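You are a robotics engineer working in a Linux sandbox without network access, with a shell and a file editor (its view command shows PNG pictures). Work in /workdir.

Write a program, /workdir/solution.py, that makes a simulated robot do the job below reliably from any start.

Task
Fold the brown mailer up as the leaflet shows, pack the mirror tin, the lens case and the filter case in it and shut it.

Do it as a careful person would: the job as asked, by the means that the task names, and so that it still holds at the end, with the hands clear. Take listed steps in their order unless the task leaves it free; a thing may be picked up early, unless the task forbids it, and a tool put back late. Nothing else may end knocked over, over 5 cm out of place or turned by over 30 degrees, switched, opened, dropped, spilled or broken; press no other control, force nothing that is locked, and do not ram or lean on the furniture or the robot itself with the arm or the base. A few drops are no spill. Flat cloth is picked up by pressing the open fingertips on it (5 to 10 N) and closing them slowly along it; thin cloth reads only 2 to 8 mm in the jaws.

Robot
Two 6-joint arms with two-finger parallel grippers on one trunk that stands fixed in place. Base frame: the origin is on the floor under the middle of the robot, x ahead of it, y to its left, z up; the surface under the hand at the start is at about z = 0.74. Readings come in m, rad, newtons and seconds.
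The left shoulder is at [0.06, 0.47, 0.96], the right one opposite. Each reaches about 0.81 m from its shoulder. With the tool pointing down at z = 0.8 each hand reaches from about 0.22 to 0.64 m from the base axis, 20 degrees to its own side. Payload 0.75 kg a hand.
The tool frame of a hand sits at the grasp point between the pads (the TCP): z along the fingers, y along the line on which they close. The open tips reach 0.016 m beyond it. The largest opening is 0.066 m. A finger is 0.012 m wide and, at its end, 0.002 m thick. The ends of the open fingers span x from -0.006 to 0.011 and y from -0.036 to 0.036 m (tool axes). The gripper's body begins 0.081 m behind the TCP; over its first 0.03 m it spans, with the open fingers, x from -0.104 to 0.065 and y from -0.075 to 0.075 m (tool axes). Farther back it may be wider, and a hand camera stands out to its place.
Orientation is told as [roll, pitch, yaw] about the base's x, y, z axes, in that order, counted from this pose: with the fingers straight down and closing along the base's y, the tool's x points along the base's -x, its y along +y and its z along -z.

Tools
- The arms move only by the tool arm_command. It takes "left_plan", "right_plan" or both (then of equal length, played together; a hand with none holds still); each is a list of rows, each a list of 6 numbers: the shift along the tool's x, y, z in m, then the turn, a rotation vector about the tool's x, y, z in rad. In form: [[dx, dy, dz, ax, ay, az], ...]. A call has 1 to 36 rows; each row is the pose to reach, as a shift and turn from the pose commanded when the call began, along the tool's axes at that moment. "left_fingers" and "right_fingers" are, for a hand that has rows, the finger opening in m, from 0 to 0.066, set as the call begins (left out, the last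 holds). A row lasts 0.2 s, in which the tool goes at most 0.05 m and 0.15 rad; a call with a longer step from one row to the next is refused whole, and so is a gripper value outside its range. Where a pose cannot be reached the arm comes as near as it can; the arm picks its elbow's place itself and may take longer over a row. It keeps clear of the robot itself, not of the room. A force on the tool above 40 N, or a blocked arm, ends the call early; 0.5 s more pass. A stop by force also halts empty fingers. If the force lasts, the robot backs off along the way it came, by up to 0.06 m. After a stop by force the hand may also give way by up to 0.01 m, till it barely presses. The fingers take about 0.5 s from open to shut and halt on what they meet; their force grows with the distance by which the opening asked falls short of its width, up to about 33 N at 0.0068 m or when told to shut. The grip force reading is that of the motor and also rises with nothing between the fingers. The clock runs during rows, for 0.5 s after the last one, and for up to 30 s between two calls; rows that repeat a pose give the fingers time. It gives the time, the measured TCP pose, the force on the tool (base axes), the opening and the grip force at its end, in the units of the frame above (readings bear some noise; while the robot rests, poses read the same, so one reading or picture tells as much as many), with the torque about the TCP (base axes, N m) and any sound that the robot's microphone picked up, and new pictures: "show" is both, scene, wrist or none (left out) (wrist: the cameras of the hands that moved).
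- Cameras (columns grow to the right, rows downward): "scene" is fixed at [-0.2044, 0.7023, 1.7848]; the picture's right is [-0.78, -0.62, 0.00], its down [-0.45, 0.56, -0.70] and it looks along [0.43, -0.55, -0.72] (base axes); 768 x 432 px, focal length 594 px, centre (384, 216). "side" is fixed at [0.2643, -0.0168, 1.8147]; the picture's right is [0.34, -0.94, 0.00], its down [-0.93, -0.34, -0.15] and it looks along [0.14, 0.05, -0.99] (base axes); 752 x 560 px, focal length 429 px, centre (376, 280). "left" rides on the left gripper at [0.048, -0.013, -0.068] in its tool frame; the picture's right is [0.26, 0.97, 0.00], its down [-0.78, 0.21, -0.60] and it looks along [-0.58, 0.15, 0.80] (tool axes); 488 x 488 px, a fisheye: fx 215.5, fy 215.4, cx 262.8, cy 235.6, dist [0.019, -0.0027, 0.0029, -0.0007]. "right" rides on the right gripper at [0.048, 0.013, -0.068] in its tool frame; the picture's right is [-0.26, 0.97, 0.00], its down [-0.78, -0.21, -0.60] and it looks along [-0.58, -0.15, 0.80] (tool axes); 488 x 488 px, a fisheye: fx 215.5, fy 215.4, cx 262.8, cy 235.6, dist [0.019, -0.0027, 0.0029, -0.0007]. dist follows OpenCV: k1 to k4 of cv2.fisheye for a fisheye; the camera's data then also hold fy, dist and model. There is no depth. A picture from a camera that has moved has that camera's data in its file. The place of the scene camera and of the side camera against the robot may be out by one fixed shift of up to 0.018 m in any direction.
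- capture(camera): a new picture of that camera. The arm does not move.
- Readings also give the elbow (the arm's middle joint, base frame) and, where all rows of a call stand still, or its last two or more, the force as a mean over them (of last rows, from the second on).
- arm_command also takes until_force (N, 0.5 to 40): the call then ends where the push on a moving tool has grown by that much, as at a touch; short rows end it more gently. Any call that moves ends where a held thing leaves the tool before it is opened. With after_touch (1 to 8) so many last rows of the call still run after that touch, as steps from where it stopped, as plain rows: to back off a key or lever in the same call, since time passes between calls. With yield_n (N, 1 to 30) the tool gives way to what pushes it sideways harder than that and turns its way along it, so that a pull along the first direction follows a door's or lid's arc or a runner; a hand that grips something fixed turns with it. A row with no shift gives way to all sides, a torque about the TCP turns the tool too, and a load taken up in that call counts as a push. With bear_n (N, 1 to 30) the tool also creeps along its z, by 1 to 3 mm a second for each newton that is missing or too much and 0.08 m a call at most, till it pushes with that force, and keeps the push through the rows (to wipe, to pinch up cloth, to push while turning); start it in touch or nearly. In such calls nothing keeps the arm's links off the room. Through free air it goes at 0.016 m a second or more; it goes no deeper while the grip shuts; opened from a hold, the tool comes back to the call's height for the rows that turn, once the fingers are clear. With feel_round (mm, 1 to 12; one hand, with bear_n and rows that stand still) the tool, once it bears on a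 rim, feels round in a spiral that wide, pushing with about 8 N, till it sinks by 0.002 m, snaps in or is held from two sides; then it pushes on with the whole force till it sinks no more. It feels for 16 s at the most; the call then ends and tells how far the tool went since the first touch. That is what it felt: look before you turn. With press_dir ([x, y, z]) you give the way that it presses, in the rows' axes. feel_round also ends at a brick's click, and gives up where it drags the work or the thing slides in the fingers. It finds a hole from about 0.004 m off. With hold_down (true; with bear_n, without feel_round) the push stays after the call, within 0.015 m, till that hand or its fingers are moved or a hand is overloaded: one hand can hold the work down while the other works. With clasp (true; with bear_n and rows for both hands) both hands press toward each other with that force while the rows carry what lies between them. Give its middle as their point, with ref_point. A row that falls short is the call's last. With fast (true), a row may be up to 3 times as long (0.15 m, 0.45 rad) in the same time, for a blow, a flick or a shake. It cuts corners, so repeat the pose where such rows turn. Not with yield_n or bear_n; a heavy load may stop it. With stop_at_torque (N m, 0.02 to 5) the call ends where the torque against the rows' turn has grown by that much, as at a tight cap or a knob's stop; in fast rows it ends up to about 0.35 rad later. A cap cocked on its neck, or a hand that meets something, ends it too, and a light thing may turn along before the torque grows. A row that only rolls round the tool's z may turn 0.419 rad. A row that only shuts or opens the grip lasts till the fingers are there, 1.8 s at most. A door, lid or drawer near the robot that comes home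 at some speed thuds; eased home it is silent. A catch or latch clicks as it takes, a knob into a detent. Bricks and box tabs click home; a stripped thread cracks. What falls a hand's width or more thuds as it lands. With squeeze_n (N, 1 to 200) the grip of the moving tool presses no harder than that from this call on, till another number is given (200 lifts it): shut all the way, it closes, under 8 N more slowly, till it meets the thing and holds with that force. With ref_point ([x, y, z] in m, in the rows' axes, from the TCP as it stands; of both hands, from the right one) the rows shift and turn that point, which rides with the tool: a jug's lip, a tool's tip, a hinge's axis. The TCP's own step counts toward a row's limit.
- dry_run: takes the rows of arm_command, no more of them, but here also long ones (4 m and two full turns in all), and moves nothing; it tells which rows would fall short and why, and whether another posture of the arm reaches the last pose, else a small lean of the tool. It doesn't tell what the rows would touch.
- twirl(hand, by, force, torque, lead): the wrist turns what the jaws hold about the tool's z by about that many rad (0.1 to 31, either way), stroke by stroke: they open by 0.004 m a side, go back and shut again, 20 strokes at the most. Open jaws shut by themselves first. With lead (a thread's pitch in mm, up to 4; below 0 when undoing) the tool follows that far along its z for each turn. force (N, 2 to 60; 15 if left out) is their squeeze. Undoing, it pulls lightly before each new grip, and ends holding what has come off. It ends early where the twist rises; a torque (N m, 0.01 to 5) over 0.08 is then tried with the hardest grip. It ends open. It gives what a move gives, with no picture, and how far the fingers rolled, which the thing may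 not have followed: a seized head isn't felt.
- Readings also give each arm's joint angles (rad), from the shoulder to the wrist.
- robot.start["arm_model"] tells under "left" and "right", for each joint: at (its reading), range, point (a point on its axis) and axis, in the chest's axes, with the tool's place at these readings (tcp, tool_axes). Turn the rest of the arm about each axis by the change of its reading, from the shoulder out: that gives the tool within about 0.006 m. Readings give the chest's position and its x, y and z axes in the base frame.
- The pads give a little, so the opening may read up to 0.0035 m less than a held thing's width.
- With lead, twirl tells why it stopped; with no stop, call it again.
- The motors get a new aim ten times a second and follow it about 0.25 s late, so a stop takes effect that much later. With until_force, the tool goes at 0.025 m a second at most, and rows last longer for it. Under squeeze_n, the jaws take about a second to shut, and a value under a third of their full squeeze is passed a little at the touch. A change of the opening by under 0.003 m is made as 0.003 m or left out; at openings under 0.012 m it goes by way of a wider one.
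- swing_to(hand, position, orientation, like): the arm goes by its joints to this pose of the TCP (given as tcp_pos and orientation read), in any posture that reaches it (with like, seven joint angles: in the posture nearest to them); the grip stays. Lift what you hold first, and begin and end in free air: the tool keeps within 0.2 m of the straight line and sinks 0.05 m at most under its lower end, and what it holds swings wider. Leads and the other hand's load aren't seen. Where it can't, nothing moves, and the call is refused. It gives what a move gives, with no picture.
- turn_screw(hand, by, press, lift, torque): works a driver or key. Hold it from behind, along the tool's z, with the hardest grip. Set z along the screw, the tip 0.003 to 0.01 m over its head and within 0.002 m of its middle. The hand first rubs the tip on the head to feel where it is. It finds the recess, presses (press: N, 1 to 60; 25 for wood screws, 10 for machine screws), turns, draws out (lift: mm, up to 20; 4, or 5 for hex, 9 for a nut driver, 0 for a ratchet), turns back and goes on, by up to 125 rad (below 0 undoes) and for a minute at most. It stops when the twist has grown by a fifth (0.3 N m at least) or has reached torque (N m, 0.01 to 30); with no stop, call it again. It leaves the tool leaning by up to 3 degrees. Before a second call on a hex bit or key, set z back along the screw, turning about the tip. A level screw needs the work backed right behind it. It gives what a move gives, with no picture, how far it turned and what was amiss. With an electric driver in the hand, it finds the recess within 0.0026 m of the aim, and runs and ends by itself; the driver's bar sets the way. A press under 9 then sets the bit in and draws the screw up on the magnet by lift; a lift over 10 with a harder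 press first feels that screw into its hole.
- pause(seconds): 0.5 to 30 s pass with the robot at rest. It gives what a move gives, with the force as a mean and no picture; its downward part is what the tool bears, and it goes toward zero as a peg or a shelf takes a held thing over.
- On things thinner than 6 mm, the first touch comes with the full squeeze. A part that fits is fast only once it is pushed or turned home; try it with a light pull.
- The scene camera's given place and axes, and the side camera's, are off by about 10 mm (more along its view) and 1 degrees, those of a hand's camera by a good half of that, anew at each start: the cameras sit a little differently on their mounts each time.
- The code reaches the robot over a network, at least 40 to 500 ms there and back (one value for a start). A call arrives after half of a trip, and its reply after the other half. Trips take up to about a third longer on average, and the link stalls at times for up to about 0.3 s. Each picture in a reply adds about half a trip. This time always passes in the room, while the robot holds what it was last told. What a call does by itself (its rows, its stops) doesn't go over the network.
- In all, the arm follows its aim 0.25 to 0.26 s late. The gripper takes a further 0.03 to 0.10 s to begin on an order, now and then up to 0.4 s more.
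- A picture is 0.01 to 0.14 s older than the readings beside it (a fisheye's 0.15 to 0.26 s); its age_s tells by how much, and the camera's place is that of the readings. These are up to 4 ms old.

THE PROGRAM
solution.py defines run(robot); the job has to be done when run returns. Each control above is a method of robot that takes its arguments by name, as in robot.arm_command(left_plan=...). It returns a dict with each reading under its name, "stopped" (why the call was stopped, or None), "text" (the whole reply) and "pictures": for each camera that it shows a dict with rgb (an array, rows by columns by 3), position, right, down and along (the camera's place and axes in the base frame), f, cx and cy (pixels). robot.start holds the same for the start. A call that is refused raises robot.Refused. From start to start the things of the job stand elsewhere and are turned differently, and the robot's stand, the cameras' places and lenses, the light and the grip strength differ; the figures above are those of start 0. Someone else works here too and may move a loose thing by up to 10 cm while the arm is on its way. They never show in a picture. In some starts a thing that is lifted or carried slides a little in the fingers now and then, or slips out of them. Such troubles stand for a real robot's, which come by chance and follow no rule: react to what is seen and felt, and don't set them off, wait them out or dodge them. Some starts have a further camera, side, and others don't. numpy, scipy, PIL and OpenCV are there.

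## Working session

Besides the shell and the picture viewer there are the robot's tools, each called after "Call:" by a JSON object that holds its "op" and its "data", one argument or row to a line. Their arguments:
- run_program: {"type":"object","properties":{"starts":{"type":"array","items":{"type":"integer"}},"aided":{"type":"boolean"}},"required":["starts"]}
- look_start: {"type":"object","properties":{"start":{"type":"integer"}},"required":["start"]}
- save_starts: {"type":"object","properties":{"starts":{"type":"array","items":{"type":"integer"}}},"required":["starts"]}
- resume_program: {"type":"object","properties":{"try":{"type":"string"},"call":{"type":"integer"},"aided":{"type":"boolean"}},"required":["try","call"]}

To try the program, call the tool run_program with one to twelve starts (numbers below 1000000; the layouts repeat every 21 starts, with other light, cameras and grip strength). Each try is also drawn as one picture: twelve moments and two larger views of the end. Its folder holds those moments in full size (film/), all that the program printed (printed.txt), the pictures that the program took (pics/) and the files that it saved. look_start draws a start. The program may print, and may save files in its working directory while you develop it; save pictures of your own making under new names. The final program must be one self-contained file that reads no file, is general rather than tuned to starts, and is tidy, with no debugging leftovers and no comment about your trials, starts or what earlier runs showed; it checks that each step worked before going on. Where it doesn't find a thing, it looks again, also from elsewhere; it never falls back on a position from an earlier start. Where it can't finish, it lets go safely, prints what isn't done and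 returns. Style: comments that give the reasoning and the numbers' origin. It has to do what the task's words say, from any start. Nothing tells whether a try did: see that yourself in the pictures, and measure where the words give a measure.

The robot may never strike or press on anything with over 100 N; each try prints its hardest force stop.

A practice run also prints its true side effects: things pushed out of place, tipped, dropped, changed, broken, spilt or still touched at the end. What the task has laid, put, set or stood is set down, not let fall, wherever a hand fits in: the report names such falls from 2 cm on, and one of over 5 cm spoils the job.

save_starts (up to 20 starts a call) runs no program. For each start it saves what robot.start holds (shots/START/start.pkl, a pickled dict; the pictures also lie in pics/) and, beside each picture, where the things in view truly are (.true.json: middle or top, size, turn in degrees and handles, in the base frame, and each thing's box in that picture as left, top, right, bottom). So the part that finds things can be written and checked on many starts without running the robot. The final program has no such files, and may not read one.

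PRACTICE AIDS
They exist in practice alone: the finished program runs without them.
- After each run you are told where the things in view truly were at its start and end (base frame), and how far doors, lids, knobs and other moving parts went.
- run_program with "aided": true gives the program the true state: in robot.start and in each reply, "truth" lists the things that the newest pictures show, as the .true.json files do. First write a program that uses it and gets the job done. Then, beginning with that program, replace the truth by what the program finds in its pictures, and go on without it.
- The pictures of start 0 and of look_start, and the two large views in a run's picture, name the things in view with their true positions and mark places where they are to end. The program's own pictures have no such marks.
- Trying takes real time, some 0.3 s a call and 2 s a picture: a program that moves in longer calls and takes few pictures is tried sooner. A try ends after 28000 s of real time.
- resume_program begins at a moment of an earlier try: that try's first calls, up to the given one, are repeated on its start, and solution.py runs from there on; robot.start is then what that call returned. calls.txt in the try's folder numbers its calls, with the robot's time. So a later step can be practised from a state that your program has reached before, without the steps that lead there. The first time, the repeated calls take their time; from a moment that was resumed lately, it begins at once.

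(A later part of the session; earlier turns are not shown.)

```bash
cd /workdir && cat src/e_fit.py src/f_move.py
```

```text
DARK = -.95         # the black fingers and arms are darker than this against the table
WARM = .165         # halfway between the table in the card's glow and the brightest card


def find_edges(view, pixels, normals, reach, contrast):
    """The best edge along each normal, as its pixel and its strength. contrast rates the maps inside and outside."""
    steps = np.arange(-reach - 1.5, reach + 1.51, .5)
    profile = sample(view.maps, pixels[:, None] + steps[:, None] * normals[:, None])
    steps = steps[3:-3]
    strength = contrast(profile[:, :-6], profile[:, 6:]) * np.exp(-.5 * (steps / (1.5 * reach)) ** 2)
    k, i = np.clip(strength.argmax(1), 1, len(steps) - 2), np.arange(len(pixels))
    before, best, after = strength[i, k - 1], strength[i, k], strength[i, k + 1]
    offset = steps[k] + .5 * np.clip(.5 * (before - after) / (before - 2 * best + after - 1e-9), -1, 1)
    return pixels + offset[:, None] * normals, best


def image_normals(view, pose, points, along, out):
    pixels = view.project(points, pose)
    tangent = view.project(points + .1 * along, pose) - pixels
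    normals = unit(tangent[:, ::-1] * [1, -1] + 1e-12)
    return pixels, normals * np.sign(((view.project(points + .1 * out, pose) - pixels) * normals).sum(1))[:, None]


def track(match, spread, reaches):
    """Fits changes of known spread to edges that are searched anew over ever shorter reaches (px).

    match(x, reach) returns the function that gives the distances to the edges found. Gives the changes, their
    information matrix and the last distances.
    """
    x, steps = np.zeros(len(spread)), np.diag(spread) / 1000
    for reach in reaches:
        distances, scale = match(x, reach), max(.6, reach / 4)
        for _ in range(3):
            r = distances(x)
            J = np.column_stack([distances(x + step) - r for step in steps]) / np.diag(steps)
            weights = .25 / (scale ** 2 + r ** 2)       # neighbouring points err alike, so four count as one
            information = J.T @ (J * weights[:, None]) + np.diag(spread ** -2.)
            x = x - np.linalg.solve(information, J.T @ (weights * r) + x / spread ** 2)
    return x, information, distances(x)


def rim_points(frames, which):
    return np.einsum('nij,nj->ni', frames[0][RIM_PANEL[which]], RIM_POINT[which]) + frames[1][RIM_PANEL[which]]


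def outline(view, pose, frames):
    """The rim points at which the mailer ends against the background: their numbers, pixels and outward normals."""
    R, points = frames[0][RIM_PANEL], rim_points(frames, slice(None))
    rays = points - pose[0]
    out, face = np.einsum('nij,nj->ni', R, RIM_OUT), R[:, :, 2] * np.sign(RIM_POINT[:, 2:])
    which = np.flatnonzero((rays * out).sum(1) * (rays * face).sum(1) < 0)
    along = np.einsum('nij,nj->ni', R[which], RIM_ALONG[which])
    rays, aside = unit(rays[which]), unit(np.cross(rays[which], along))
    aside *= np.sign((aside * (out + face)[which]).sum(1))[:, None]
    free = np.ones(len(which), bool)
    for gap in (.02, .003):         # rad: about 4 px and 1 px
        free[free] = np.isinf(cast(frames, pose[0], (rays + gap * aside)[free]))
    return which[free], *image_normals(view, pose, points[which[free]], along[free], aside[free])


def card_contrast(inside, outside):
    lit = (outside[..., 2] > DARK) & (inside[..., 2] > DARK - .4) & (inside[..., 0] > WARM / 2)
    return np.where(lit, inside[..., 0] - outside[..., 0], 0)


def fit_mailer(views, state, loose, slop, reaches):
    """Fits the entries of the state named in loose (name: spread) and each camera's pose (slop: mm, degrees).

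    Gives the state, the cameras' poses and the share of the outline that lies on edges.
    """
    def unpack(x):
        poses = [(view.pose[0] + c[:3], rot(c[3:]) @ view.pose[1])
                 for view, c in zip(views, x[len(loose):].reshape(-1, 6))]
        return dict(state, **{name: state[name] + change for name, change in zip(loose, x)}), poses

    def match(x, reach):
        now, poses = unpack(x)
        frames, found = placed(now), []
        seen.clear()
        for view, pose in zip(views, poses):
            which, pixels, normals = outline(view, pose, frames)
            edges, strength = find_edges(view, pixels, normals, reach, card_contrast)
            good = strength > .1
            found.append((which[good], edges[good], normals[good]))
            seen.append(np.sum(sample(view.maps, (pixels + 2 * normals)[None])[..., 2] > DARK))

        def distances(x):
            now, poses = unpack(x)
            frames = placed(now)
            return np.concatenate([((view.project(rim_points(frames, which), pose) - edges) * normals).sum(1)
                                   for view, pose, (which, edges, normals) in zip(views, poses, found)])
        return distances

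    seen = []
    spread = A([*loose.values()] + ([slop[0]] * 3 + [np.radians(slop[1])] * 3) * len(views), float)
    x, _, distances = track(match, spread, reaches)
    return *unpack(x), np.sum(abs(distances) < 1.2) / max(sum(seen), 60)


def follow_mailer(views, before, changes, far=False):
    """The mailer after a step that was to make these changes, and the share of its outline that lies on edges.

    First its silhouette is moved till it covers the most card, then its outline is fitted. far searches the table.
    """
    expected, loose = dict(before, **changes), {'front', 'back', 'lid', 'tuck'} | set(changes) & set(HINGES)
    cards = []
    for view in views:
        warm, _, light = np.moveaxis(view.maps, -1, 0)
        # What is dark and not warm may be a finger in front of the card, so it counts for nothing.
        cards.append(np.clip((warm - WARM) / .05, -1. * (light > DARK + .35), 1) * (light > 2 * DARK))

    def merit(state):
        """In pixels. A crease leaves its expected angle only for more than the model's faults could gain."""
        doubt = sum(min(abs(state[name] - expected[name]), 40) * 3 if name in loose else 200 * (state[name] != expected[name])
                    for name in HINGES)
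        return sum(card[footprint(state, view.project, card.shape) > 0].sum() for view, card in zip(views, cards)) - doubt

    def moved(state, **shifts):
        return dict(state, **{name: state[name] + shift for name, shift in shifts.items()})

    def climb(state, steps, names):
        best = merit(state)
        for step in steps:
            last = None
            while best != last:
                last = best
                for name, sign in product(names, (1, -1)):
                    trial = moved(state, **{name: sign * step / (2 if name == 'yaw' else 1)})
                    best, state = max((best, state), (merit(trial), trial), key=lambda pair: pair[0])
        return state

    def settle(state):
        for name in HINGES:
            state = max([state] + [dict(state, **{name: angle}) for angle in range(-20, 101, 12)], key=merit)
        free = [name for name in HINGES if name in loose or state[name] != expected[name]]
        state = climb(state, (6, 2), [*PLACE, *free])
        state, _, share = fit_mailer(views, state, dict({name: 5 if name in free else 1 for name in HINGES},
                                                        x=6, y=6, yaw=3), (1.5, .4), (8, 5, 3, 3))
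        return state, share

    guesses = [expected, before]
    if far:
        shifts = product(range(-120, 121, 40), range(-160, 161, 40), range(-60, 61, 20))
        guesses = sorted((moved(guess, x=x, y=y, yaw=yaw) for (x, y, yaw), guess in product(shifts, guesses)), key=merit)[-8:]
    guesses = sorted((climb(guess, (24, 10, 4), PLACE) for guess in guesses), key=merit)
    return max(map(settle, guesses[-3 if far else -1:]), key=lambda found: found[1])


def finger_edges(opening):
    """Points on the fingers' straight edges (tool axes), the edges' directions, and the way out of the finger."""
    points, along, out = [], [], []
    for side in (-1, 1):
        # The tip's end, the pad's far edge and the back's near edge, with y counted from the pad's tip.
        for a, b, stops in (((8.5, -.2, 16), (-1.2, -.2, 16), np.linspace(.25, .75, 6)),
                            ((-1.2, -.2, 16), (-17.2, 4.1, -30), np.linspace(.06, 1, 14)),
                            ((15.9, 17, -20), (8.5, 1.8, 16), np.linspace(.2, .92, 12))):
            a, b = ((A(end) + [0, opening / 2, 0]) * [1, side, 1] for end in (a, b))
            for u in stops:
                points.append(a + (b - a) * u)
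                along.append(unit(b - a))
                out.append(side)
    return A(points), A(along), A(out)


def fit_mount(views):
    """Where the camera truly sits on its hand, from the fingers' outlines: the change and its information matrix."""
    points, along, side = finger_edges(OPEN)

    def match(x, reach):
        found = []
        for view in views:
            pixels = view.project(points, view.mount(x))
            tangent = view.project(points + .1 * along, view.mount(x)) - pixels
            normals = unit(tangent[:, ::-1] * [-1, 1]) * side[:, None]
            edges, strength = find_edges(view, pixels, normals, reach, lambda inside, outside: np.where(
                inside[..., 2] < DARK / 2, np.exp(outside[..., 2]) - np.exp(inside[..., 2]), 0))
            found.append((edges, normals * (strength > .2)[:, None] / np.sqrt(len(views))))
        return lambda x: np.concatenate([((view.project(points, view.mount(x)) - edges) * normals).sum(1)
                                         for view, (edges, normals) in zip(views, found)])

    return track(match, A([5.] * 3 + [.007] * 3), (35, 30, 20, 12, 8, 5, 3, 3))[:2]


def calibrate(arms, mounts, sightings, places):
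    """Finds the joints' offsets, the cameras' mounts and the blank's places that explain all sightings together.

    A sighting is (view, number of the blank's place, the camera's pose in the blank's frame). Gives the places and
    each sighting's miss in mm.
    """
    def misses(x):
        out = []
        for view, number, (p_seen, R_seen) in sightings:
            own, (px, py, yaw) = x[12 * HANDS.index(view.arm.hand):][:12], x[24 + 3 * number:][:3]
            p, R = view.seat(own[:6], own[6:])
            R_blank = R @ R_seen.T
            out.append(np.r_[p - R_blank @ p_seen - [px, py, TABLE], rot_vector(R_blank @ rot_z(-yaw)) * 250])
        return A(out)

    def residuals(x):
        # The offsets' spread is the told 2 to 6 degrees of the hand, most of which lies in the light wrist.
        priors = [np.r_[own[:6] / A([.015, .015, .015, .04, .04, .04]),
                        np.linalg.cholesky(mounts[hand][1]).T @ (own[6:] - mounts[hand][0])]
                  for hand, own in zip(HANDS, x[:24].reshape(2, 12))]
        return np.concatenate([misses(x).ravel(), *priors, (x[24:] - np.ravel(places)) / 100])

    start = np.concatenate([np.r_[arms[hand].offsets, arms[hand].mount] for hand in HANDS] + [np.ravel(places)])
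    x = least_squares(residuals, start, x_scale='jac', loss='soft_l1', f_scale=2).x
    for hand, own in zip(HANDS, x[:24].reshape(2, 12)):
        arms[hand].offsets, arms[hand].mount = own[:6], own[6:]
    return x[24:].reshape(-1, 3), np.linalg.norm(misses(x), axis=1)


class Plan:
    """The table from above, put together from views."""
    X, Y = (60, 820), (-620, 720)

    def __init__(self, views, step, height, dark=DARK):
        self.step, self.points = step, grid(self.X, self.Y, step, TABLE + height)
        self.layers = A([sample(view.maps, view.project(self.points)) for view in views])
        # The view that spends most pixels on a cell counts by far the most. Those by a finger are of no sure colour.
        rays = A([view.pose[0] - self.points for view in views])
        self.weights = (1e5 * rays[..., 2] / np.linalg.norm(rays, axis=-1) ** 3) ** 2 * A(
            [cv2.erode((layer[..., 2] > dark).astype(np.uint8), np.ones((3, 3))) for layer in self.layers])

    def mean(self, feature):
        """A feature of the colours, over the views that see each cell; 0 where none does."""
        return ((feature(*np.moveaxis(self.layers, -1, 0)) * self.weights).sum(0)
                / (self.weights.sum(0) + 1e-12)).astype(np.float32)

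    def cell(self, points):
        """Column and row."""
        return (points[..., 1::-1] - [self.Y[0], self.X[0]]) / self.step

    def best(self, scores):
        """The best of {turn: map of scores}, as x, y, turn, score."""
        turn = max(scores, key=lambda turn: scores[turn].max())
        i = np.unravel_index(scores[turn].argmax(), scores[turn].shape)
        return *self.points[i][:2], turn, scores[turn][i]


def find_blank(views):
    """The flat blank at any place and turn, or None."""
    plan = Plan(views, 5, CARD)
    card = plan.mean(lambda warm, rosy, light: np.clip((warm - WARM) / .05, -1, 1))
    scores = {}
    for yaw in range(-180, 180, 4):
        shape = footprint(flat_mailer(0, 0, yaw), lambda p: p[..., 1::-1] / plan.step + 56, (113, 113))
        scores[yaw] = cv2.filter2D(card, -1, shape / shape.sum(), borderType=cv2.BORDER_CONSTANT)
    x, y, yaw, score = plan.best(scores)
    return flat_mailer(x, y, yaw) if score > .45 else None


# Length, width, whether round, the height at which its colour shows, and that colour as a number from 0 to 1.
# The cases are coloured all over; the tin's bright side mirrors the table, so only its grey top stands out.
THINGS = {
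    'lens case': (46, 46, False, 8, lambda warm, rosy, light: np.clip((-warm - .35) / .4, 0, 1)),
    'filter case': (58, 40, False, 8, lambda warm, rosy, light: np.clip((rosy - .3) / .3, 0, 1)),
    'mirror tin': (50, 50, True, 16, lambda warm, rosy, light: np.clip(-warm / .14, 0, 1) * (abs(rosy) < .25))}
THING_HEIGHT = 16.


def find_thing(name, views, allowed, packed=False):
    """x, y and the direction of the thing's length, or None. allowed tells at which points it may lie."""
    length, width, disc, height, colour = THINGS[name]
    plan = Plan(views, 2, height + CARD * packed, DARK - 1.5 * packed)      # it is dark between the walls
    plan.layers[..., 0] -= WARM * packed        # and the ground is card there
    own, foreign = plan.mean(colour), 1 - plan.mean(lambda *c: 1 - colour(*c))
    cases = plan.mean(lambda *c: THINGS['lens case'][4](*c) + THINGS['filter case'][4](*c))
    # Its colour has to end at its edge. A case has a white label, and the tin is not to be taken for that.
    u, v = np.moveaxis(grid((-50, 51), (-50, 51), plan.step, 0)[..., :2], -1, 0)
    scores, allowed = {}, allowed(plan.points[..., :2])
    for turn in [0] if disc else range(0, 90 if length == width else 180, 3):
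        c, s = cs(turn)
        edge = np.hypot(u, v) - length / 2 if disc else np.maximum(abs(u * c + v * s) - length / 2,
                                                                   abs(v * c - u * s) - width / 2)
        body = np.clip(.5 - edge / 2, 0, 1) * (edge > (-99 if disc else -7))
        ring, label = np.clip(.5 + edge / 2, 0, 1) * (edge < 12), 1. * (edge < (0 if disc else -14))
        scores[turn] = (cv2.filter2D(own, -1, body / body.sum()) - cv2.filter2D(foreign, -1, ring / ring.sum())
                        - cv2.filter2D(cases, -1, label / label.sum()) * (4 if disc else .5)) * allowed
    x, y, turn, score = plan.best(scores)
    return A([x, y, turn]) if score > .25 else None
# ------------------------------------------------------------------------------------------------ dragging, carrying

def spot(x, y, yaw=-90.):
    """A place on the table; at a yaw of -90 the lid points away from the robot."""
    return dict(x=x, y=y, yaw=yaw)


STAND = 180.        # the plate of the robot's stand ends here, a hand's height over the table
MIDDLE, SWEEP = A([0, 35]), 232.        # the flat blank's middle, and how far its corners lie from there
# The fingertips drag by small panels: a large one rubs on the table at its far corners, and the pad would slip first.
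HANDLES = both_halves([(30, -85), (113, -76), (185, 0), (125, 0), (113, 76), (104, 165), (40, 230)])


def pivot(place):
    return on_table(place, MIDDLE)


def about(middle, yaw):
    return spot(*on_table(spot(*middle, yaw), -MIDDLE), wrap(yaw))


def drag(goal, handles, F, G, mailer):
    """Each hand presses on a panel that lies flat, and together they slide and turn the mailer to the goal."""
    rig = F.rig
    middles = np.linspace(pivot(mailer), pivot(goal), 7)
    yaws = mailer['yaw'] + np.linspace(0, wrap(goal['yaw'] - mailer['yaw']), 7)
    paths = [A([on_table(about(*place), handle) for place in zip(middles, yaws)]) for handle in handles]

    def stroke(hand, path, R):
        frames = [Side(rig, hand, spot(*p)) for p in path]
        # The card's friction on the table, about 0.45, would else lift a hand that pulls toward its shoulder.
        way = np.c_[np.gradient(path, axis=0), np.zeros(len(path))]
        pushes = 8 * (.45 * way / (np.linalg.norm(way, axis=1, keepdims=True) + 1) - UP)
        first, last = ([frame.tip([0, 0, z], R) for z in (70, 16, 5)] for frame in (frames[0], frames[-1]))
        pressed = [(*frame.tip([0, 0, 5], R)[:2], push) for frame, push in zip(frames, pushes)]
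        return first + [(*first[-1][:2], -8 * UP)] * 2 + pressed + pressed[-1:] + last[::-1]

    plans = {}
    for hand in HANDS:
        def fault(path):
            """Best is a panel far out on the hand's own side that stays clear of the table's near edge."""
            return (MIRROR[hand] * (path - middles)[:, 1]).max() + 3 * max(0, 285 - path[:, 0].min())

        options = (stroke(hand, path, aim(azimuth, slope)) for path in sorted(paths, key=fault)[:len(paths) // 4 + 1]
                   for slope in (56, 72, 46) for azimuth in (0, 15, -60))
        plans[hand] = next((plan for plan in options if feasible(hand, plan)), None)
        if plans[hand] is None:
            raise Trouble('the mailer lies out of reach')
    rig.move({hand: plans[hand][0] for hand in HANDS}, dict.fromkeys(HANDS, 0), travel=True)
    rig.move({hand: plans[hand][1:] for hand in HANDS}, step=15)
    return goal


LOW, HIGH = 28., 74.        # a carried thing's foot passes over the other things, and over the mailer's walls
PACKING_END = 73.5          # the wings come down beyond this, 3 mm thick and leaning in by up to 5 mm


class Grip:
    """A way to hold a thing across its width: the wrist leans back along it, and the fingers sit behind its middle."""
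    HEIGHT = 5.     # of the fingertips over the thing's foot

    def __init__(self, name, lean=0., behind=0.):
        self.name, self.R, self.behind = name, rot_x(lean) @ aim(0, 90, -90), behind
        self.width = THINGS[name][1]

    def pose(self, side, x, y, z):
        """The waypoint that puts the middle of the thing's foot there, its length along y."""
        return side.tip([x, y - self.behind, z + self.HEIGHT], self.R)

    def frame(self, rig, thing):
        """The frame on the thing in which the nearer hand reaches this grip with the least strain on its wrist."""
        (length, width, disc), hand = THINGS[self.name][:3], 'left' if thing[1] > 0 else 'right'
        frames = [Side(rig, hand, spot(*thing[:2], thing[2] - 90 + turn))
                  for turn in range(0, 360, 15 if disc else 90 if length == width else 180)]
        frames = [frame for frame in frames if feasible(hand, [self.pose(frame, 0, 0, z) for z in (0, 50, 110)])]
        if not frames:
            raise Trouble(f'the {self.name} lies out of reach')

        def strain(frame):
            p, R, _ = self.pose(frame, 0, 0, 0)
            q, rail = inverse(hand, p, R), p[0] - 90 * R[0, 2] - 75 * abs(R[0, 1]) - 32 * abs(R[0, 0])
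            return abs(q[3]) + abs(q[4] - 1.3) + .3 * abs(q[5]) + max(0, STAND + 15 - rail) / 5
        return min(frames, key=strain)

    def check(self, side):
        """The pads give by up to 3.5 mm; a thing that is caught askew reads wider."""
        if not -5 < side.rig.opening(side.hand) - self.width < 3:
            raise Trouble(f'the {self.name} is not in the fingers')

    def set_down(self, side):
        """On the table, at the frame's origin. Empty fingers may be over the thing, so they do not come down."""
        side.go(self.pose(side, 0, 0, LOW), travel=True)
        if side.rig.opening(side.hand) > 10:
            side.go(self.pose(side, 0, 0, 0), step=12, hold=1)
            side.go(self.pose(side, 0, 0, 0), OPEN, hold=2)
        side.go(self.pose(side, 0, 0, 100), OPEN, step=35)


def push_to_end(name, thing, F, G, mailer):
    """A shut hand pushes a packed thing toward the nearer side wall."""
    x, y = thing[0] * MIRROR[F.hand], thing[1] + 5      # the leaning finger meets the top edge 5 mm before its tip
    way, width, R = np.sign(x), THINGS[name][1], Grip(name, 27).R
    # There a shut finger's back stands 7 mm off the hand's middle.
    start, end = x - way * (width / 2 + 19), way * (PACKING_END - width - 7)
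    F.go([F.tip([170, -20, 110], R), F.tip([start, y, 90], R)], 0, travel=True)
    F.go(F.tip([start, y, 30], R))
    F.go([F.tip([start, y, 9], R), F.tip([end, y, 9], R)], step=8, hold=2)
    F.go([F.tip([end - way * 12, y, 14], R), F.tip([0, y, 90], R), F.tip([170, -20, 120], R)], step=25)
    return {}
```

```bash
cd /workdir && cat src/g_fold.py
```

```text
# ----------------------------------------------------------------------------------------------------------- folding
#
# A crease resists with about 1 N m for each metre, and springs back by about half: folded to 50 degrees it rests near
# 15, from 100 near 50, from 170 near 90. Held for ten seconds it rests some 10 degrees farther. So each panel is
# folded well past square. The pads do not slide on card, so a fingertip keeps to its panel's own arc.
# In each step F is the hand that folds and G the hand that holds the mailer down. A step returns the angles at which
# it should have left the creases; the pictures then tell whether it did.

EAR_DONE = 70


@contextmanager
def holding_flat(G, x, y, R, force, fingers, height):
    """Bears on flat card meanwhile. The hand comes and goes a little from the front, past the upright lid."""
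    over, near, on = G.tip([x, y - 16, height], R), G.tip([x, y, 16], R), G.tip([x, y, 5], R)
    G.go(over, fingers, travel=True)
    G.go([near, on, G.tip([x, y, 5], R, 0, -force * UP)], step=15)
    yield
    G.go([on, near, over], step=30)


def crease_by_edge(F, crease, y, reach, angle):
    """Raises a flap that lies flat by friction: the outer pad presses on its free edge and takes it along its arc.

    A fingertip is too blunt to get under 3 mm card, but it does get under the flap as this leaves it.
    """
    R, out, foot = aim(0, 85, 90), A([1., 0, 0]), A([crease, y, 0.])

    def at(p, push=(0, 0, 0)):
        return F.tip(foot + p, R, -OPEN / 2, push)

    F.go(at(out * (reach + 9) + 90 * UP), OPEN, travel=True)
    F.go(at(out * (reach + 9) + 10 * UP), step=30)
    plan = [at(out * (reach + 9), -2.5 * UP)] * 2 + [at(out * reach, -2.5 * UP - 3 * out)]
    plan += [at(out * reach, -2.5 * UP - 8 * out)] * 2 + [at(out * reach, -8 * out)]
    for c, s in map(cs, np.arange(5, angle + 1, 5)):
        plan.append(at(out * (reach * c + CARD / 2 * s) + UP * reach * s, -8 * (out * c + UP * s)))
    F.go(plan, step=6, hold=8)
    F.go([at(out * (reach + 12) + 45 * UP), at(out * (reach + 25) + 80 * UP)])


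def wall_point(side, x, angle, r, behind):
    """A point r from the crease of the front (side -1) or back wall (+1), so far behind its middle plane."""
    c, s = cs(angle)
    return A([x, side * (HALF_WIDTH + r * c + behind * s), CARD / 2 + r * s - behind * c])


def crease_wing(F, G, mailer):
    """A lid wing is the way in under the lid, by which the back wall is raised."""
    with holding_flat(G, 40, 172, aim(10, 62), 18, 0, 90):
        crease_by_edge(F, WING_CREASE, 172, WING, 50)
    return {F.hand + ' wing': 16}


# The back wall's angle, and for the finger under the lid: its x, its slope, the hand's turn about the crease and the
# wrist's rise. The hand flattens as it gets room, lags in its turn to spare the wrist, and rises to clear the table.
LIFT = A([(0, 94, 29, 0, 0), (7, 92, 28, 6, 0), (14, 86, 24, 11, 0), (22, 78, 18, 18, 0), (35, 72, 10, 28, 0),
          (70, 72, 6, 56, 0), (90, 72, 0, 75, 0), (110, 72, -8, 83, 5), (130, 72, -14, 86, 12), (155, 72, -24, 86, 21)])


def under_lid(F, angle, r, force=0.):
    x, slope, turn, lift = (np.interp(angle, LIFT[:, 0], LIFT[:, i]) for i in (1, 2, 3, 4))
    c, s = cs(angle)
    return F.tip(wall_point(1, x, angle, r, 0), rot_y(-lift) @ rot_x(turn) @ aim(0, slope, 90), -OPEN / 2,
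                 force * A([0, -s, c]))


def lift_back(F, G, mailer):
    """While the pull is upward the base itself has to be held; the holder comes from the front to clear the lid."""
    with holding_flat(G, 35, 0, aim(-72, 50), 16, OPEN, 60):
        if mailer['back'] < 12:
            chisel = aim(0, 29, 90)
            F.go(F.tip([145, 170, 70], chisel, -OPEN / 2), OPEN, travel=True)
            F.go(F.tip([145, 170, 12], chisel, -OPEN / 2))
            F.go([F.tip([x, y, z], chisel, -OPEN / 2) for x, y, z in ((140, 168, 2), (120, 168, 1), (94, 166, 2))], step=8)
        else:
            F.go([backed(under_lid(F, mailer['back'] - 8, 115), 70, up) for up in (40, 0)], OPEN, travel=True)
            F.go(under_lid(F, mailer['back'] - 8, 115))
        F.go([under_lid(F, angle, 115, 1.5) for angle in (7, 14, 22, 35, 50, 65, 80, 93) if angle > mailer['back']], step=10)
        F.go([under_lid(F, angle, 115) for angle in (80, 65, 50, 34)], step=15)
        F.go([backed(under_lid(F, 34, 115), 80), backed(under_lid(F, 34, 115), 90, 60)], step=30)
    return dict(back=40)


def fold_back(F, G, mailer):
    """The lid now comes down over the base, so the holder stands aside, on the side wall's crease."""
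    start, r = min(mailer['back'], 85), 100
    with holding_flat(G, 147, 10, aim(0, 55), 24, OPEN, 55):
        F.go([backed(under_lid(F, start - 12, r), 90, up) for up in (50, 0)], OPEN, travel=True)
        F.go(under_lid(F, start - 12, r))
        # Past about 150 degrees the ears bear on the side walls and stop it.
        F.go([under_lid(F, angle, r, 2) for angle in (50, 65, 80, 95, 110, 122, 134, 144, 152) if angle > start], step=12)
        F.rig.call('pause', seconds=15)
        F.go([under_lid(F, angle, r) for angle in (135, 120, 105, 90, 75, 68)], step=15)
        F.go(backed(under_lid(F, 68, r), 95))
    return dict(back=85, lid=10)


def crease_front(F, G, mailer):
    """One fingertip stands on the base by the crease, the other grips the front wall's edge, and the hand tips over."""
    def stand(z, tilt, force=0., inside=4., half=OPEN / 2):
        return F.tip([22, inside - HALF_WIDTH, z], rot_x(tilt) @ aim(0, 90), -half, -force * UP)

    F.go(stand(100, 2.4), OPEN, travel=True)
    F.go(stand(12, 2.4), step=30)
    F.go([stand(3, 2.4), stand(3, 2.4, 16)], step=5, hold=1)
    F.go(stand(3, 2.4, 16), WALL - 4, hold=5, squeeze_n=15)
    half = F.rig.opening(F.hand) / 2
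    F.go(stand(3, -32, 16, 4 - OPEN / 2 + half, half), turn=3.5, hold=6)
    F.go(stand(3, -10, 10, 4 - OPEN / 2 + half, half), turn=6)
    F.go([stand(3, -10), stand(3, -10), stand(70, -10)], OPEN, squeeze_n=200)
    return dict(front=12)


def behind_front(F, x, opening, angle, force=0., out=0.):
    """Up to 85 degrees the front pad carries the wall's edge; from there its tip pushes on the wall's face."""
    c, s = cs(angle)
    R = rot_x(np.interp(angle, (30, 80, 100, 170), (15, 12, 12, 25))) @ aim(0, 78)
    under = np.interp(angle, (12, 45), (10, 8))
    if angle <= 85:
        p = A([x, -HALF_WIDTH - WALL * c - CARD / 2 * s - out + under * .22, WALL * s - under])
    else:
        p = wall_point(-1, x, angle, 48, CARD / 2) + [0, -out, 1.3]
    push = np.interp(angle, (12, 40), (0, 1)) * A([0, s, c]) + np.interp(angle, (45, 80), (1.7, 0)) * A([0, c, -s])
    return F.tip(p, R, opening / 2, force * push)


def lift_front(F, G, mailer):
    at, start = partial(behind_front, F, 35, OPEN), max(12, mailer['front'] - 3)
    with holding_flat(G, 60, -15, aim(0, 58), 22, 0, 110):
        F.go(backed(at(start, out=9), 0, 70), OPEN, travel=True)
        F.go(at(start, out=9), step=15)
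        F.go([at(angle, 3) for angle in (start, start, 20, 28, 36, 45, 55, 65, 75, 85, 97) if angle >= start], step=8)
        F.go([at(85), at(65), at(45, out=8), backed(at(45, out=8), 0, 50)], step=15)
    return dict(front=43)


def fold_front(F, G, mailer):
    """The wall now comes down over the base, so the holder stands aside, and the push is as near it as can be."""
    at, start = partial(behind_front, F, -30, 24), min(mailer['front'], 85)
    with holding_flat(G, 149, 0, aim(0, 52), 27, OPEN, 100):
        F.go([F.tip([60, -75, 110], aim(0, 70)), backed(at(start, out=8), 0, 40)], 24, travel=True)
        F.go(at(start, out=8))
        F.go([at(angle, 3) for angle in (38, 50, 62, 74, 85, 95, 105, 115, 130, 142, 155, 165) if angle > start], step=8)
        F.rig.call('pause', seconds=15)
        F.go([at(angle) for angle in (150, 135, 120, 100)] + [at(100, out=16), backed(at(100, out=20), 0, 60)], step=12)
    return {'front': 90, 'left front ear': -22, 'right front ear': -22}     # the side walls have bent the ears back


def swing_flap(F, at, pinch, start):
    """Folds an ear or a wing: one finger takes it round, then both pinch it flat on its panel.

    at(angle, opening, force) is the waypoint with the leading fingertip on the flap, pinch the one about the panel.
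    From 110 degrees on the other finger backs the panel, which the flap would else push out of square. Gives the angle
    at which the flap should rest: a pinch of more than one card's thickness tells that it came along.
    """
    F.go(backed(at(start - 14, 54), 60, 20), 54, travel=True)
    F.go(at(start - 14, 54))
    F.go([at(angle, 54, 1.5) for angle in (10, 30, 50, 70, 90, 108) if angle > start], step=10)
    for angle, opening in ((115, 35), (135, 28), (152, 20)):
        F.go(at(angle, opening, 1.5), opening, step=5)
    F.go(pinch, 2, step=7, hold=9, squeeze_n=15)
    pinched = F.rig.opening(F.hand) > CARD + 1
    F.go([pinch, pinch, at(130, 54), at(110, 54), at(90, 54), backed(at(80, 54), 60)], 54, step=12, squeeze_n=200)
    return 94 if pinched else 30


def finger_gap(angle):
    """From a flap's middle plane to the fingertip: at first the pad's length meets the flap's edge, then the tip."""
    return np.interp(angle, (-30, 25, 60, 130, 170), (14, 5, 2, 1.5, 1.5))


def fold_ear(F, side, wall, start):
    # The hand lies flat under the lid's wing for the back ear; for the front ear its wrist needs it steeper.
    height, R = (35, aim(0, 26)) if side > 0 else (23, aim(5, 46))
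    foot = A([0, side * HALF_WIDTH, CARD / 2])

    def at(angle, opening, force=0.):
        c, s = cs(angle)
        gap = finger_gap(angle) + (side < 0) * np.interp(angle, (0, 40, 90, 150), (1, 4, 1, 0))
        lean = rot_x(side * (np.interp(angle, (60, 110), (wall, 85)) - 90))
        return F.tip(foot + lean @ [EAR_CREASE + 33 * c + gap * s, side * (gap * c - 33 * s), height],
                     lean @ R if side > 0 else R, side * opening / 2, force * A([-s, -side * c, 0]))

    return swing_flap(F, at, F.tip(foot + [63, -side * CARD / 2, height], R), start)


def fold_ears(F, G, mailer):
    # An ear jams on the side wall if its own wall leans in past square. The holder prevents that: the back of its
    # half open finger stops the front wall, the end of its rail stops the lid.
    changes = {}
    with holding_flat(G, 22, -13, aim(0, 58), 16, 30, 110):
        for side, wall in ((-1, 'front'), (1, 'back')):
            ear = f'{F.hand} {wall} ear'
            if mailer[ear] < EAR_DONE:
                changes[ear] = fold_ear(F, side, np.clip(mailer[wall], 70, 86), min(mailer[ear], 0))
    return changes


@contextmanager
def holding_front(G, x, wall, force):
    """Pinches the front wall, sets it square and bears down on it meanwhile."""
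    def at(z, y=-HALF_WIDTH, force=0.):
        return G.tip([x + (z - 42) * .3, y, z], aim(0, 60), 0, -force * UP)

    y, aside = wall_point(-1, 0, wall, 42, 0)[1], G.tip([170, -80, 110], aim(0, 60))
    G.go([aside, at(76, -80)], 30, travel=True)
    G.go([at(70, y), at(42, y)])
    G.go(at(42), 0, hold=4, squeeze_n=200)
    G.go(at(42, force=force), hold=1)
    yield
    G.go(at(42), hold=1)
    G.go(at(42), 30, hold=2)
    G.go([at(72), at(76, -80), aside], step=30)


def carry(goal, F, G, mailer):
    """Slides the mailer by its front wall, once no panel is left that lies flat."""
    with holding_front(F, -20, mailer['front'], 0):
        F.anchor(goal)
    return goal


@contextmanager
def holding_ear(G, wall):
    """Pinches the back ear, or the finished side wall round it, and bears down, which pulls the back wall square."""
    def at(wall, force=0.):
        lean = rot_x(wall - 90)
        return G.tip(A([EAR_CREASE, HALF_WIDTH, CARD / 2]) + lean @ [0, -32, 20], lean @ rot_x(30) @ aim(0, 90, -90), 0,
                     -force * UP)

    aside = G.tip([170, -30, 115], rot_x(20) @ aim(0, 80, -90))
    G.go([aside, backed(at(wall), 70)], 30, travel=True)
    G.go(at(wall))
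    G.go(at(wall), 0, hold=4, squeeze_n=200)
    G.go(at(91, 12), step=4, turn=3.5, hold=1)
    yield
    G.go(at(90), hold=1)
    G.go(at(90), 30, hold=2)
    G.go([backed(at(90), 70), aside], step=30)


def lid_point(x, lid, s, inside=0.):
    """A point s along the lid from its crease and so far off its inner face; lid is 0 upright and 90 shut."""
    c, n = cs(lid)
    return A([x, HALF_WIDTH - s * n - inside * c, CARD / 2 + WALL + s * c - inside * n])


def lean_lid(F, G, mailer):
    """Bends the lid and one wing back a little. A wing that leans in is caught by the side wall as that comes up."""
    def at(lid, azimuth, inside=CARD / 2, x=64):
        return F.tip(lid_point(x, lid, 55, inside), rot_x(min(lid, 0) / 2) @ aim(azimuth, 18), -OPEN / 2)

    lid = mailer['lid']
    clear = 12 + WING * cs(np.clip(mailer[F.hand + ' wing'], 0, 60))[1]
    with holding_ear(G, mailer['back']):
        F.go(at(lid, 0, clear, 165), OPEN, travel=True)
        F.go(at(lid, 0, clear))
        F.go([at(lid, 15), at(lid / 2 - 14, 15), at(-28, 15)], step=8, hold=5)
        F.go([at(-8, 5, 14), at(-8, 0, 25, 165)], step=15)
    return {'lid': -4, 'back': 84, F.hand + ' wing': 0}


def crease_side(F, G, mailer):
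    with holding_front(G, 50, mailer['front'], 16):
        crease_by_edge(F, HALF_LENGTH + OUTER + TOP, -25, INNER, 55)
    return {'front': 90, F.hand + ' top': 7, F.hand + ' inner': 7}


def on_inner(F, outer, top, inner, r, slope, opening=0., force=0., down=0.):
    """The leading fingertip on the inner wall, r from its crease, for these angles of the side's three creases."""
    total = outer + top + inner
    x, z = (A([HALF_LENGTH, CARD / 2]) + OUTER * A(cs(outer)) + TOP * A(cs(outer + top)) + r * A(cs(total))
            + np.interp(total, (13, 75, 130, 170), (7, 3.7, 3.7, 1.5)) * A(cs(total - 90)))
    c, s = cs(total + 90)
    tilt = np.interp(outer + top, (0, 60, 80, 95), (0, 12, 12, 25))     # to the front, to clear the upright lid
    return F.tip([x, -12, z], rot_x(tilt) @ aim(0, slope, 90), opening / 2, force * A([c, 0, s]) - down * UP)


def lift_side(F, G, mailer):
    """A fingertip far out under the inner wall lifts the whole side, which then rests half way up."""
    at, R = partial(on_inner, F), aim(0, 50, 90)
    with holding_front(G, 50, mailer['front'], 16):
        F.go(F.tip([223, -15, 75], R), 0, travel=True)
        F.go([F.tip([223, -15, 10], R), F.tip([223, -15, 2.5], R)])
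        F.go([F.tip([209, -15, 2.5], R), F.tip([204, -15, 14], R, 0, [-2, 0, 1]), at(0, 7, 38, 45, 50, 0, 2)], step=6)
        F.go([at(outer, 7, inner, 45, slope, 0, 2) for outer, inner, slope in (
            (8, 36, 50), (16, 32, 50), (26, 28, 50), (36, 26, 50), (47, 25, 55), (58, 25, 62), (70, 25, 72),
            (82, 25, 76), (92, 25, 78))], step=12)
        F.go([at(outer, 3, 15, 45, slope) for outer, slope in ((75, 68), (55, 52), (30, 42))]
             + [backed(at(30, 3, 15, 45, 42), 40, 40)], step=25)
    return {F.hand + ' outer': 41, F.hand + ' top': 10, F.hand + ' inner': 8}


STRIPS = 'outer', 'top', 'inner'
ASTRIDE = rot_x(23) @ aim(0, 90, 90)        # a finger on either side of a side wall, the hand clear of the upright lid


def roll_side(F, G, mailer):
    """Stands the outer wall up, rolls the inner wall over the ears and locks it."""
    outer, top, inner = (mailer[f'{F.hand} {strip}'] for strip in STRIPS)

    def at(outer, least_top, least_inner, *arguments):
        return on_inner(F, outer, max(top - 4, least_top), max(inner - 4, least_inner), *arguments)

    # The ear of a back wall that leans out stands too high for the top strip to fold over it.
    with holding_ear(G, mailer['back']):
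        first = at(min(outer - 10, 45), 3, 15, 17, 40, 40)
        F.go(backed(first, 50, 30), 40, travel=True)
        F.go(first)
        # The push is close to the narrow top strip, so that this is folded too and not only the inner wall.
        F.go([at(angle, 5, 20, 17, slope, 40, 1.5) for angle, slope in ((45, 43), (60, 53), (75, 68), (91, 80))], step=8)
        F.go([at(91, *angles, 18, slope, 40, 2, 2) for *angles, slope in ((35, 28, 85), (60, 34, 88), (85, 42, 90))], step=5)
        # With the other finger behind the outer wall, the hand wipes the inner wall down and pinches it at its foot.
        clicks = F.rig.clicks
        for z, opening in ((36, 36), (24, 34), (13, 32)):
            F.go(F.tip([83 + (36 - z) / 23, -8, z], ASTRIDE), opening, step=5)
        F.go(F.tip([90, -8, 12], ASTRIDE), 0, step=2, hold=5, squeeze_n=14)
    F.go(F.tip([87, -8, 13], ASTRIDE), 20, hold=2, squeeze_n=200)
    return dict(click_home(F, clicks), back=89)


def lock_side(F, G, mailer):
    """For a side wall that stands but was not heard to click."""
    F.go([F.tip([170, -25, 115], ASTRIDE), F.tip([88, -25, 105], ASTRIDE)], 40, travel=True)
    return click_home(F, F.rig.clicks)


def click_home(F, clicks):
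    """The tab stands over its slot. Gripped at the top and rolled inward, the inner wall sinks till it clicks."""
    def rolled(angle, force=0.):
        return F.tip(A([93., -8, 53]) + rot_y(-angle) @ [-3, 0, -4], rot_y(-angle) @ ASTRIDE, 0, -force * UP)

    F.go(F.tip([88, -8, 49], ASTRIDE), step=8, hold=1)
    F.go(rolled(0), 0, hold=8, squeeze_n=17)
    for angle in (8, 14, 20, 26, 32):
        F.go(rolled(angle, 6), turn=2.3, hold=1)
        if F.rig.clicks > clicks:
            break
    # A wall that has not caught springs open, and would wedge between half open fingers.
    F.go(rolled(angle), OPEN, hold=3, squeeze_n=200)
    F.go([rolled(10), F.tip([90, -25, 105], ASTRIDE), F.tip([170, -25, 115], ASTRIDE)])
    clicked = F.rig.clicks > clicks
    angles = zip((*STRIPS, 'front ear', 'back ear'), (90, 85, 95, 90, 90) if clicked else (50, 32, 72))
    return {F.hand + ' clicked': clicked, **{f'{F.hand} {name}': angle for name, angle in angles}}


def lid_angle(mailer):
    """0 upright and 90 shut, however the back wall leans."""
    return mailer['lid'] + mailer['back'] - 90


def tuck_point(x, lid, tuck, r, inside=0.):
    c, n = cs(lid + tuck)
    return lid_point(x, lid, LID) + [0, -r * n - inside * c, r * c - inside * n]


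def fold_wing(F, G, mailer):
    lid = lid_angle(mailer)
    R = rot_x(lid) @ aim(0, 15)

    def at(angle, opening, force=0.):
        (c, s), gap = cs(angle), finger_gap(angle)
        return F.tip(lid_point(WING_CREASE + 33 * c + gap * s, lid, 48, 33 * s - gap * c), R, opening / 2,
                     force * A([-s, -c, 0]))

    with holding_front(G, -35, mailer['front'], 18):        # across the middle, near the push, or the mailer would spin
        angle = swing_flap(F, at, F.tip(lid_point(55, lid, 48, CARD / 2), R), min(mailer[F.hand + ' wing'], 0) - 6)
    return {F.hand + ' wing': angle}


def press_side(G):
    """Bears on a side wall's top strip from outside, low, which leaves the lid its way."""
    def at(x, z, force=0.):
        return G.tip([x, -12, z], aim(3, 24), 0, -force * UP)

    G.go(at(140, 100), 0, travel=True)
    G.go([at(88.5, 74), at(88.5, 65.5), at(88.5, 65.5, 20)], step=12, hold=1)


def leave_side(G):
    G.go([G.tip(p, aim(3, 24)) for p in ([88.5, -12, 66], [96, -12, 78], [170, -20, 100])])


def fold_tuck(F, G, mailer):
    """A push would only tip the lid, whose crease is as soft. So the flap is gripped from the side and twisted."""
    lid, start = lid_angle(mailer), mailer['tuck']

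    def at(angle, x=62):
        return F.tip(tuck_point(x, lid, angle, 35), rot_x(lid + angle) @ aim(0, 12, 180))

    press_side(G)
    F.go(at(start, 160), 40, travel=True)
    F.go(at(start))
    F.go(at(start), 0, hold=4, squeeze_n=200)
    F.go([at(angle) for angle in np.linspace(start, 108, 11)], hold=10)
    F.go([at(angle) for angle in (90, 75, 62, 54)])
    F.go(at(54), 24, hold=2)
    F.go(at(54, 160))
    leave_side(G)
    return dict(tuck=50)


def shut_lid(F, G, mailer):
    """The front finger brings the lid down by its flap. With the rear one on the lid, the jaws then curl the flap in."""
    def on_flap(lid, tuck, force=0., drag=0., gap=3.):
        c, n = cs(lid + tuck)
        return F.tip(tuck_point(-20, lid, tuck, 32, -gap), aim(0, 66), 27, force * A([0, -c, -n]) + drag * A([0, -n, c]))

    def on_lid(lid, tilt, opening, force):
        c, n = cs(lid)
        return F.tip(lid_point(-20, lid, 56, -3), rot_x(tilt) @ aim(0, 66), -opening / 2, force * A([0, -c, -n]))

    lid, tuck, aside = lid_angle(mailer), mailer['tuck'], F.tip([170, 10, 215], aim(0, 66))
    if lid < 62:
        press_side(G)
        F.go([aside, on_flap(lid, tuck - 39, gap=12)], 54, travel=True)
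        path = [(0, 68, 1.5, 0), (3, 84, 3, 0), (14, 88, 3, .5), (25, 90, 3, .5), (35, 92, 3, .8), (45, 95, 3.5, .8)]
        F.go([on_flap(lid, min(tuck, 90))] + [on_flap(max(point[0], lid), *point[1:]) for point in path if point[1] > tuck],
             step=8)
        # The flap's tip reaches the front wall's top with the lid at 60 degrees. From 105 degrees on it passes inside,
        # at 121 it jams on the wings; jaws of 45 mm hold it at 113.
        F.go(on_lid(max(lid, 46), max(lid - 45, 1), 45, 2.5), 45, hold=3)
        F.go([on_lid(angle, angle - 45, 45, 2.5) for angle in (52, 57, 62, 67) if angle > lid], step=6, turn=4)
        F.go(on_lid(69, 10, 60, 3), 60, hold=2)
        leave_side(G)
    else:
        F.go([aside, backed(on_lid(lid, 0, 60, 0), 0, 30)], 60, travel=True)
    F.go([on_lid(angle, 0, 60, force) for angle, force in ((76, 4), (82, 4), (88, 5), (90, 8))], step=6, hold=8)
    F.go([on_lid(90, 0, 60, 0), F.tip([25, -40, 130], aim(0, 66))])
    return dict(lid=90, tuck=89, back=90)
```

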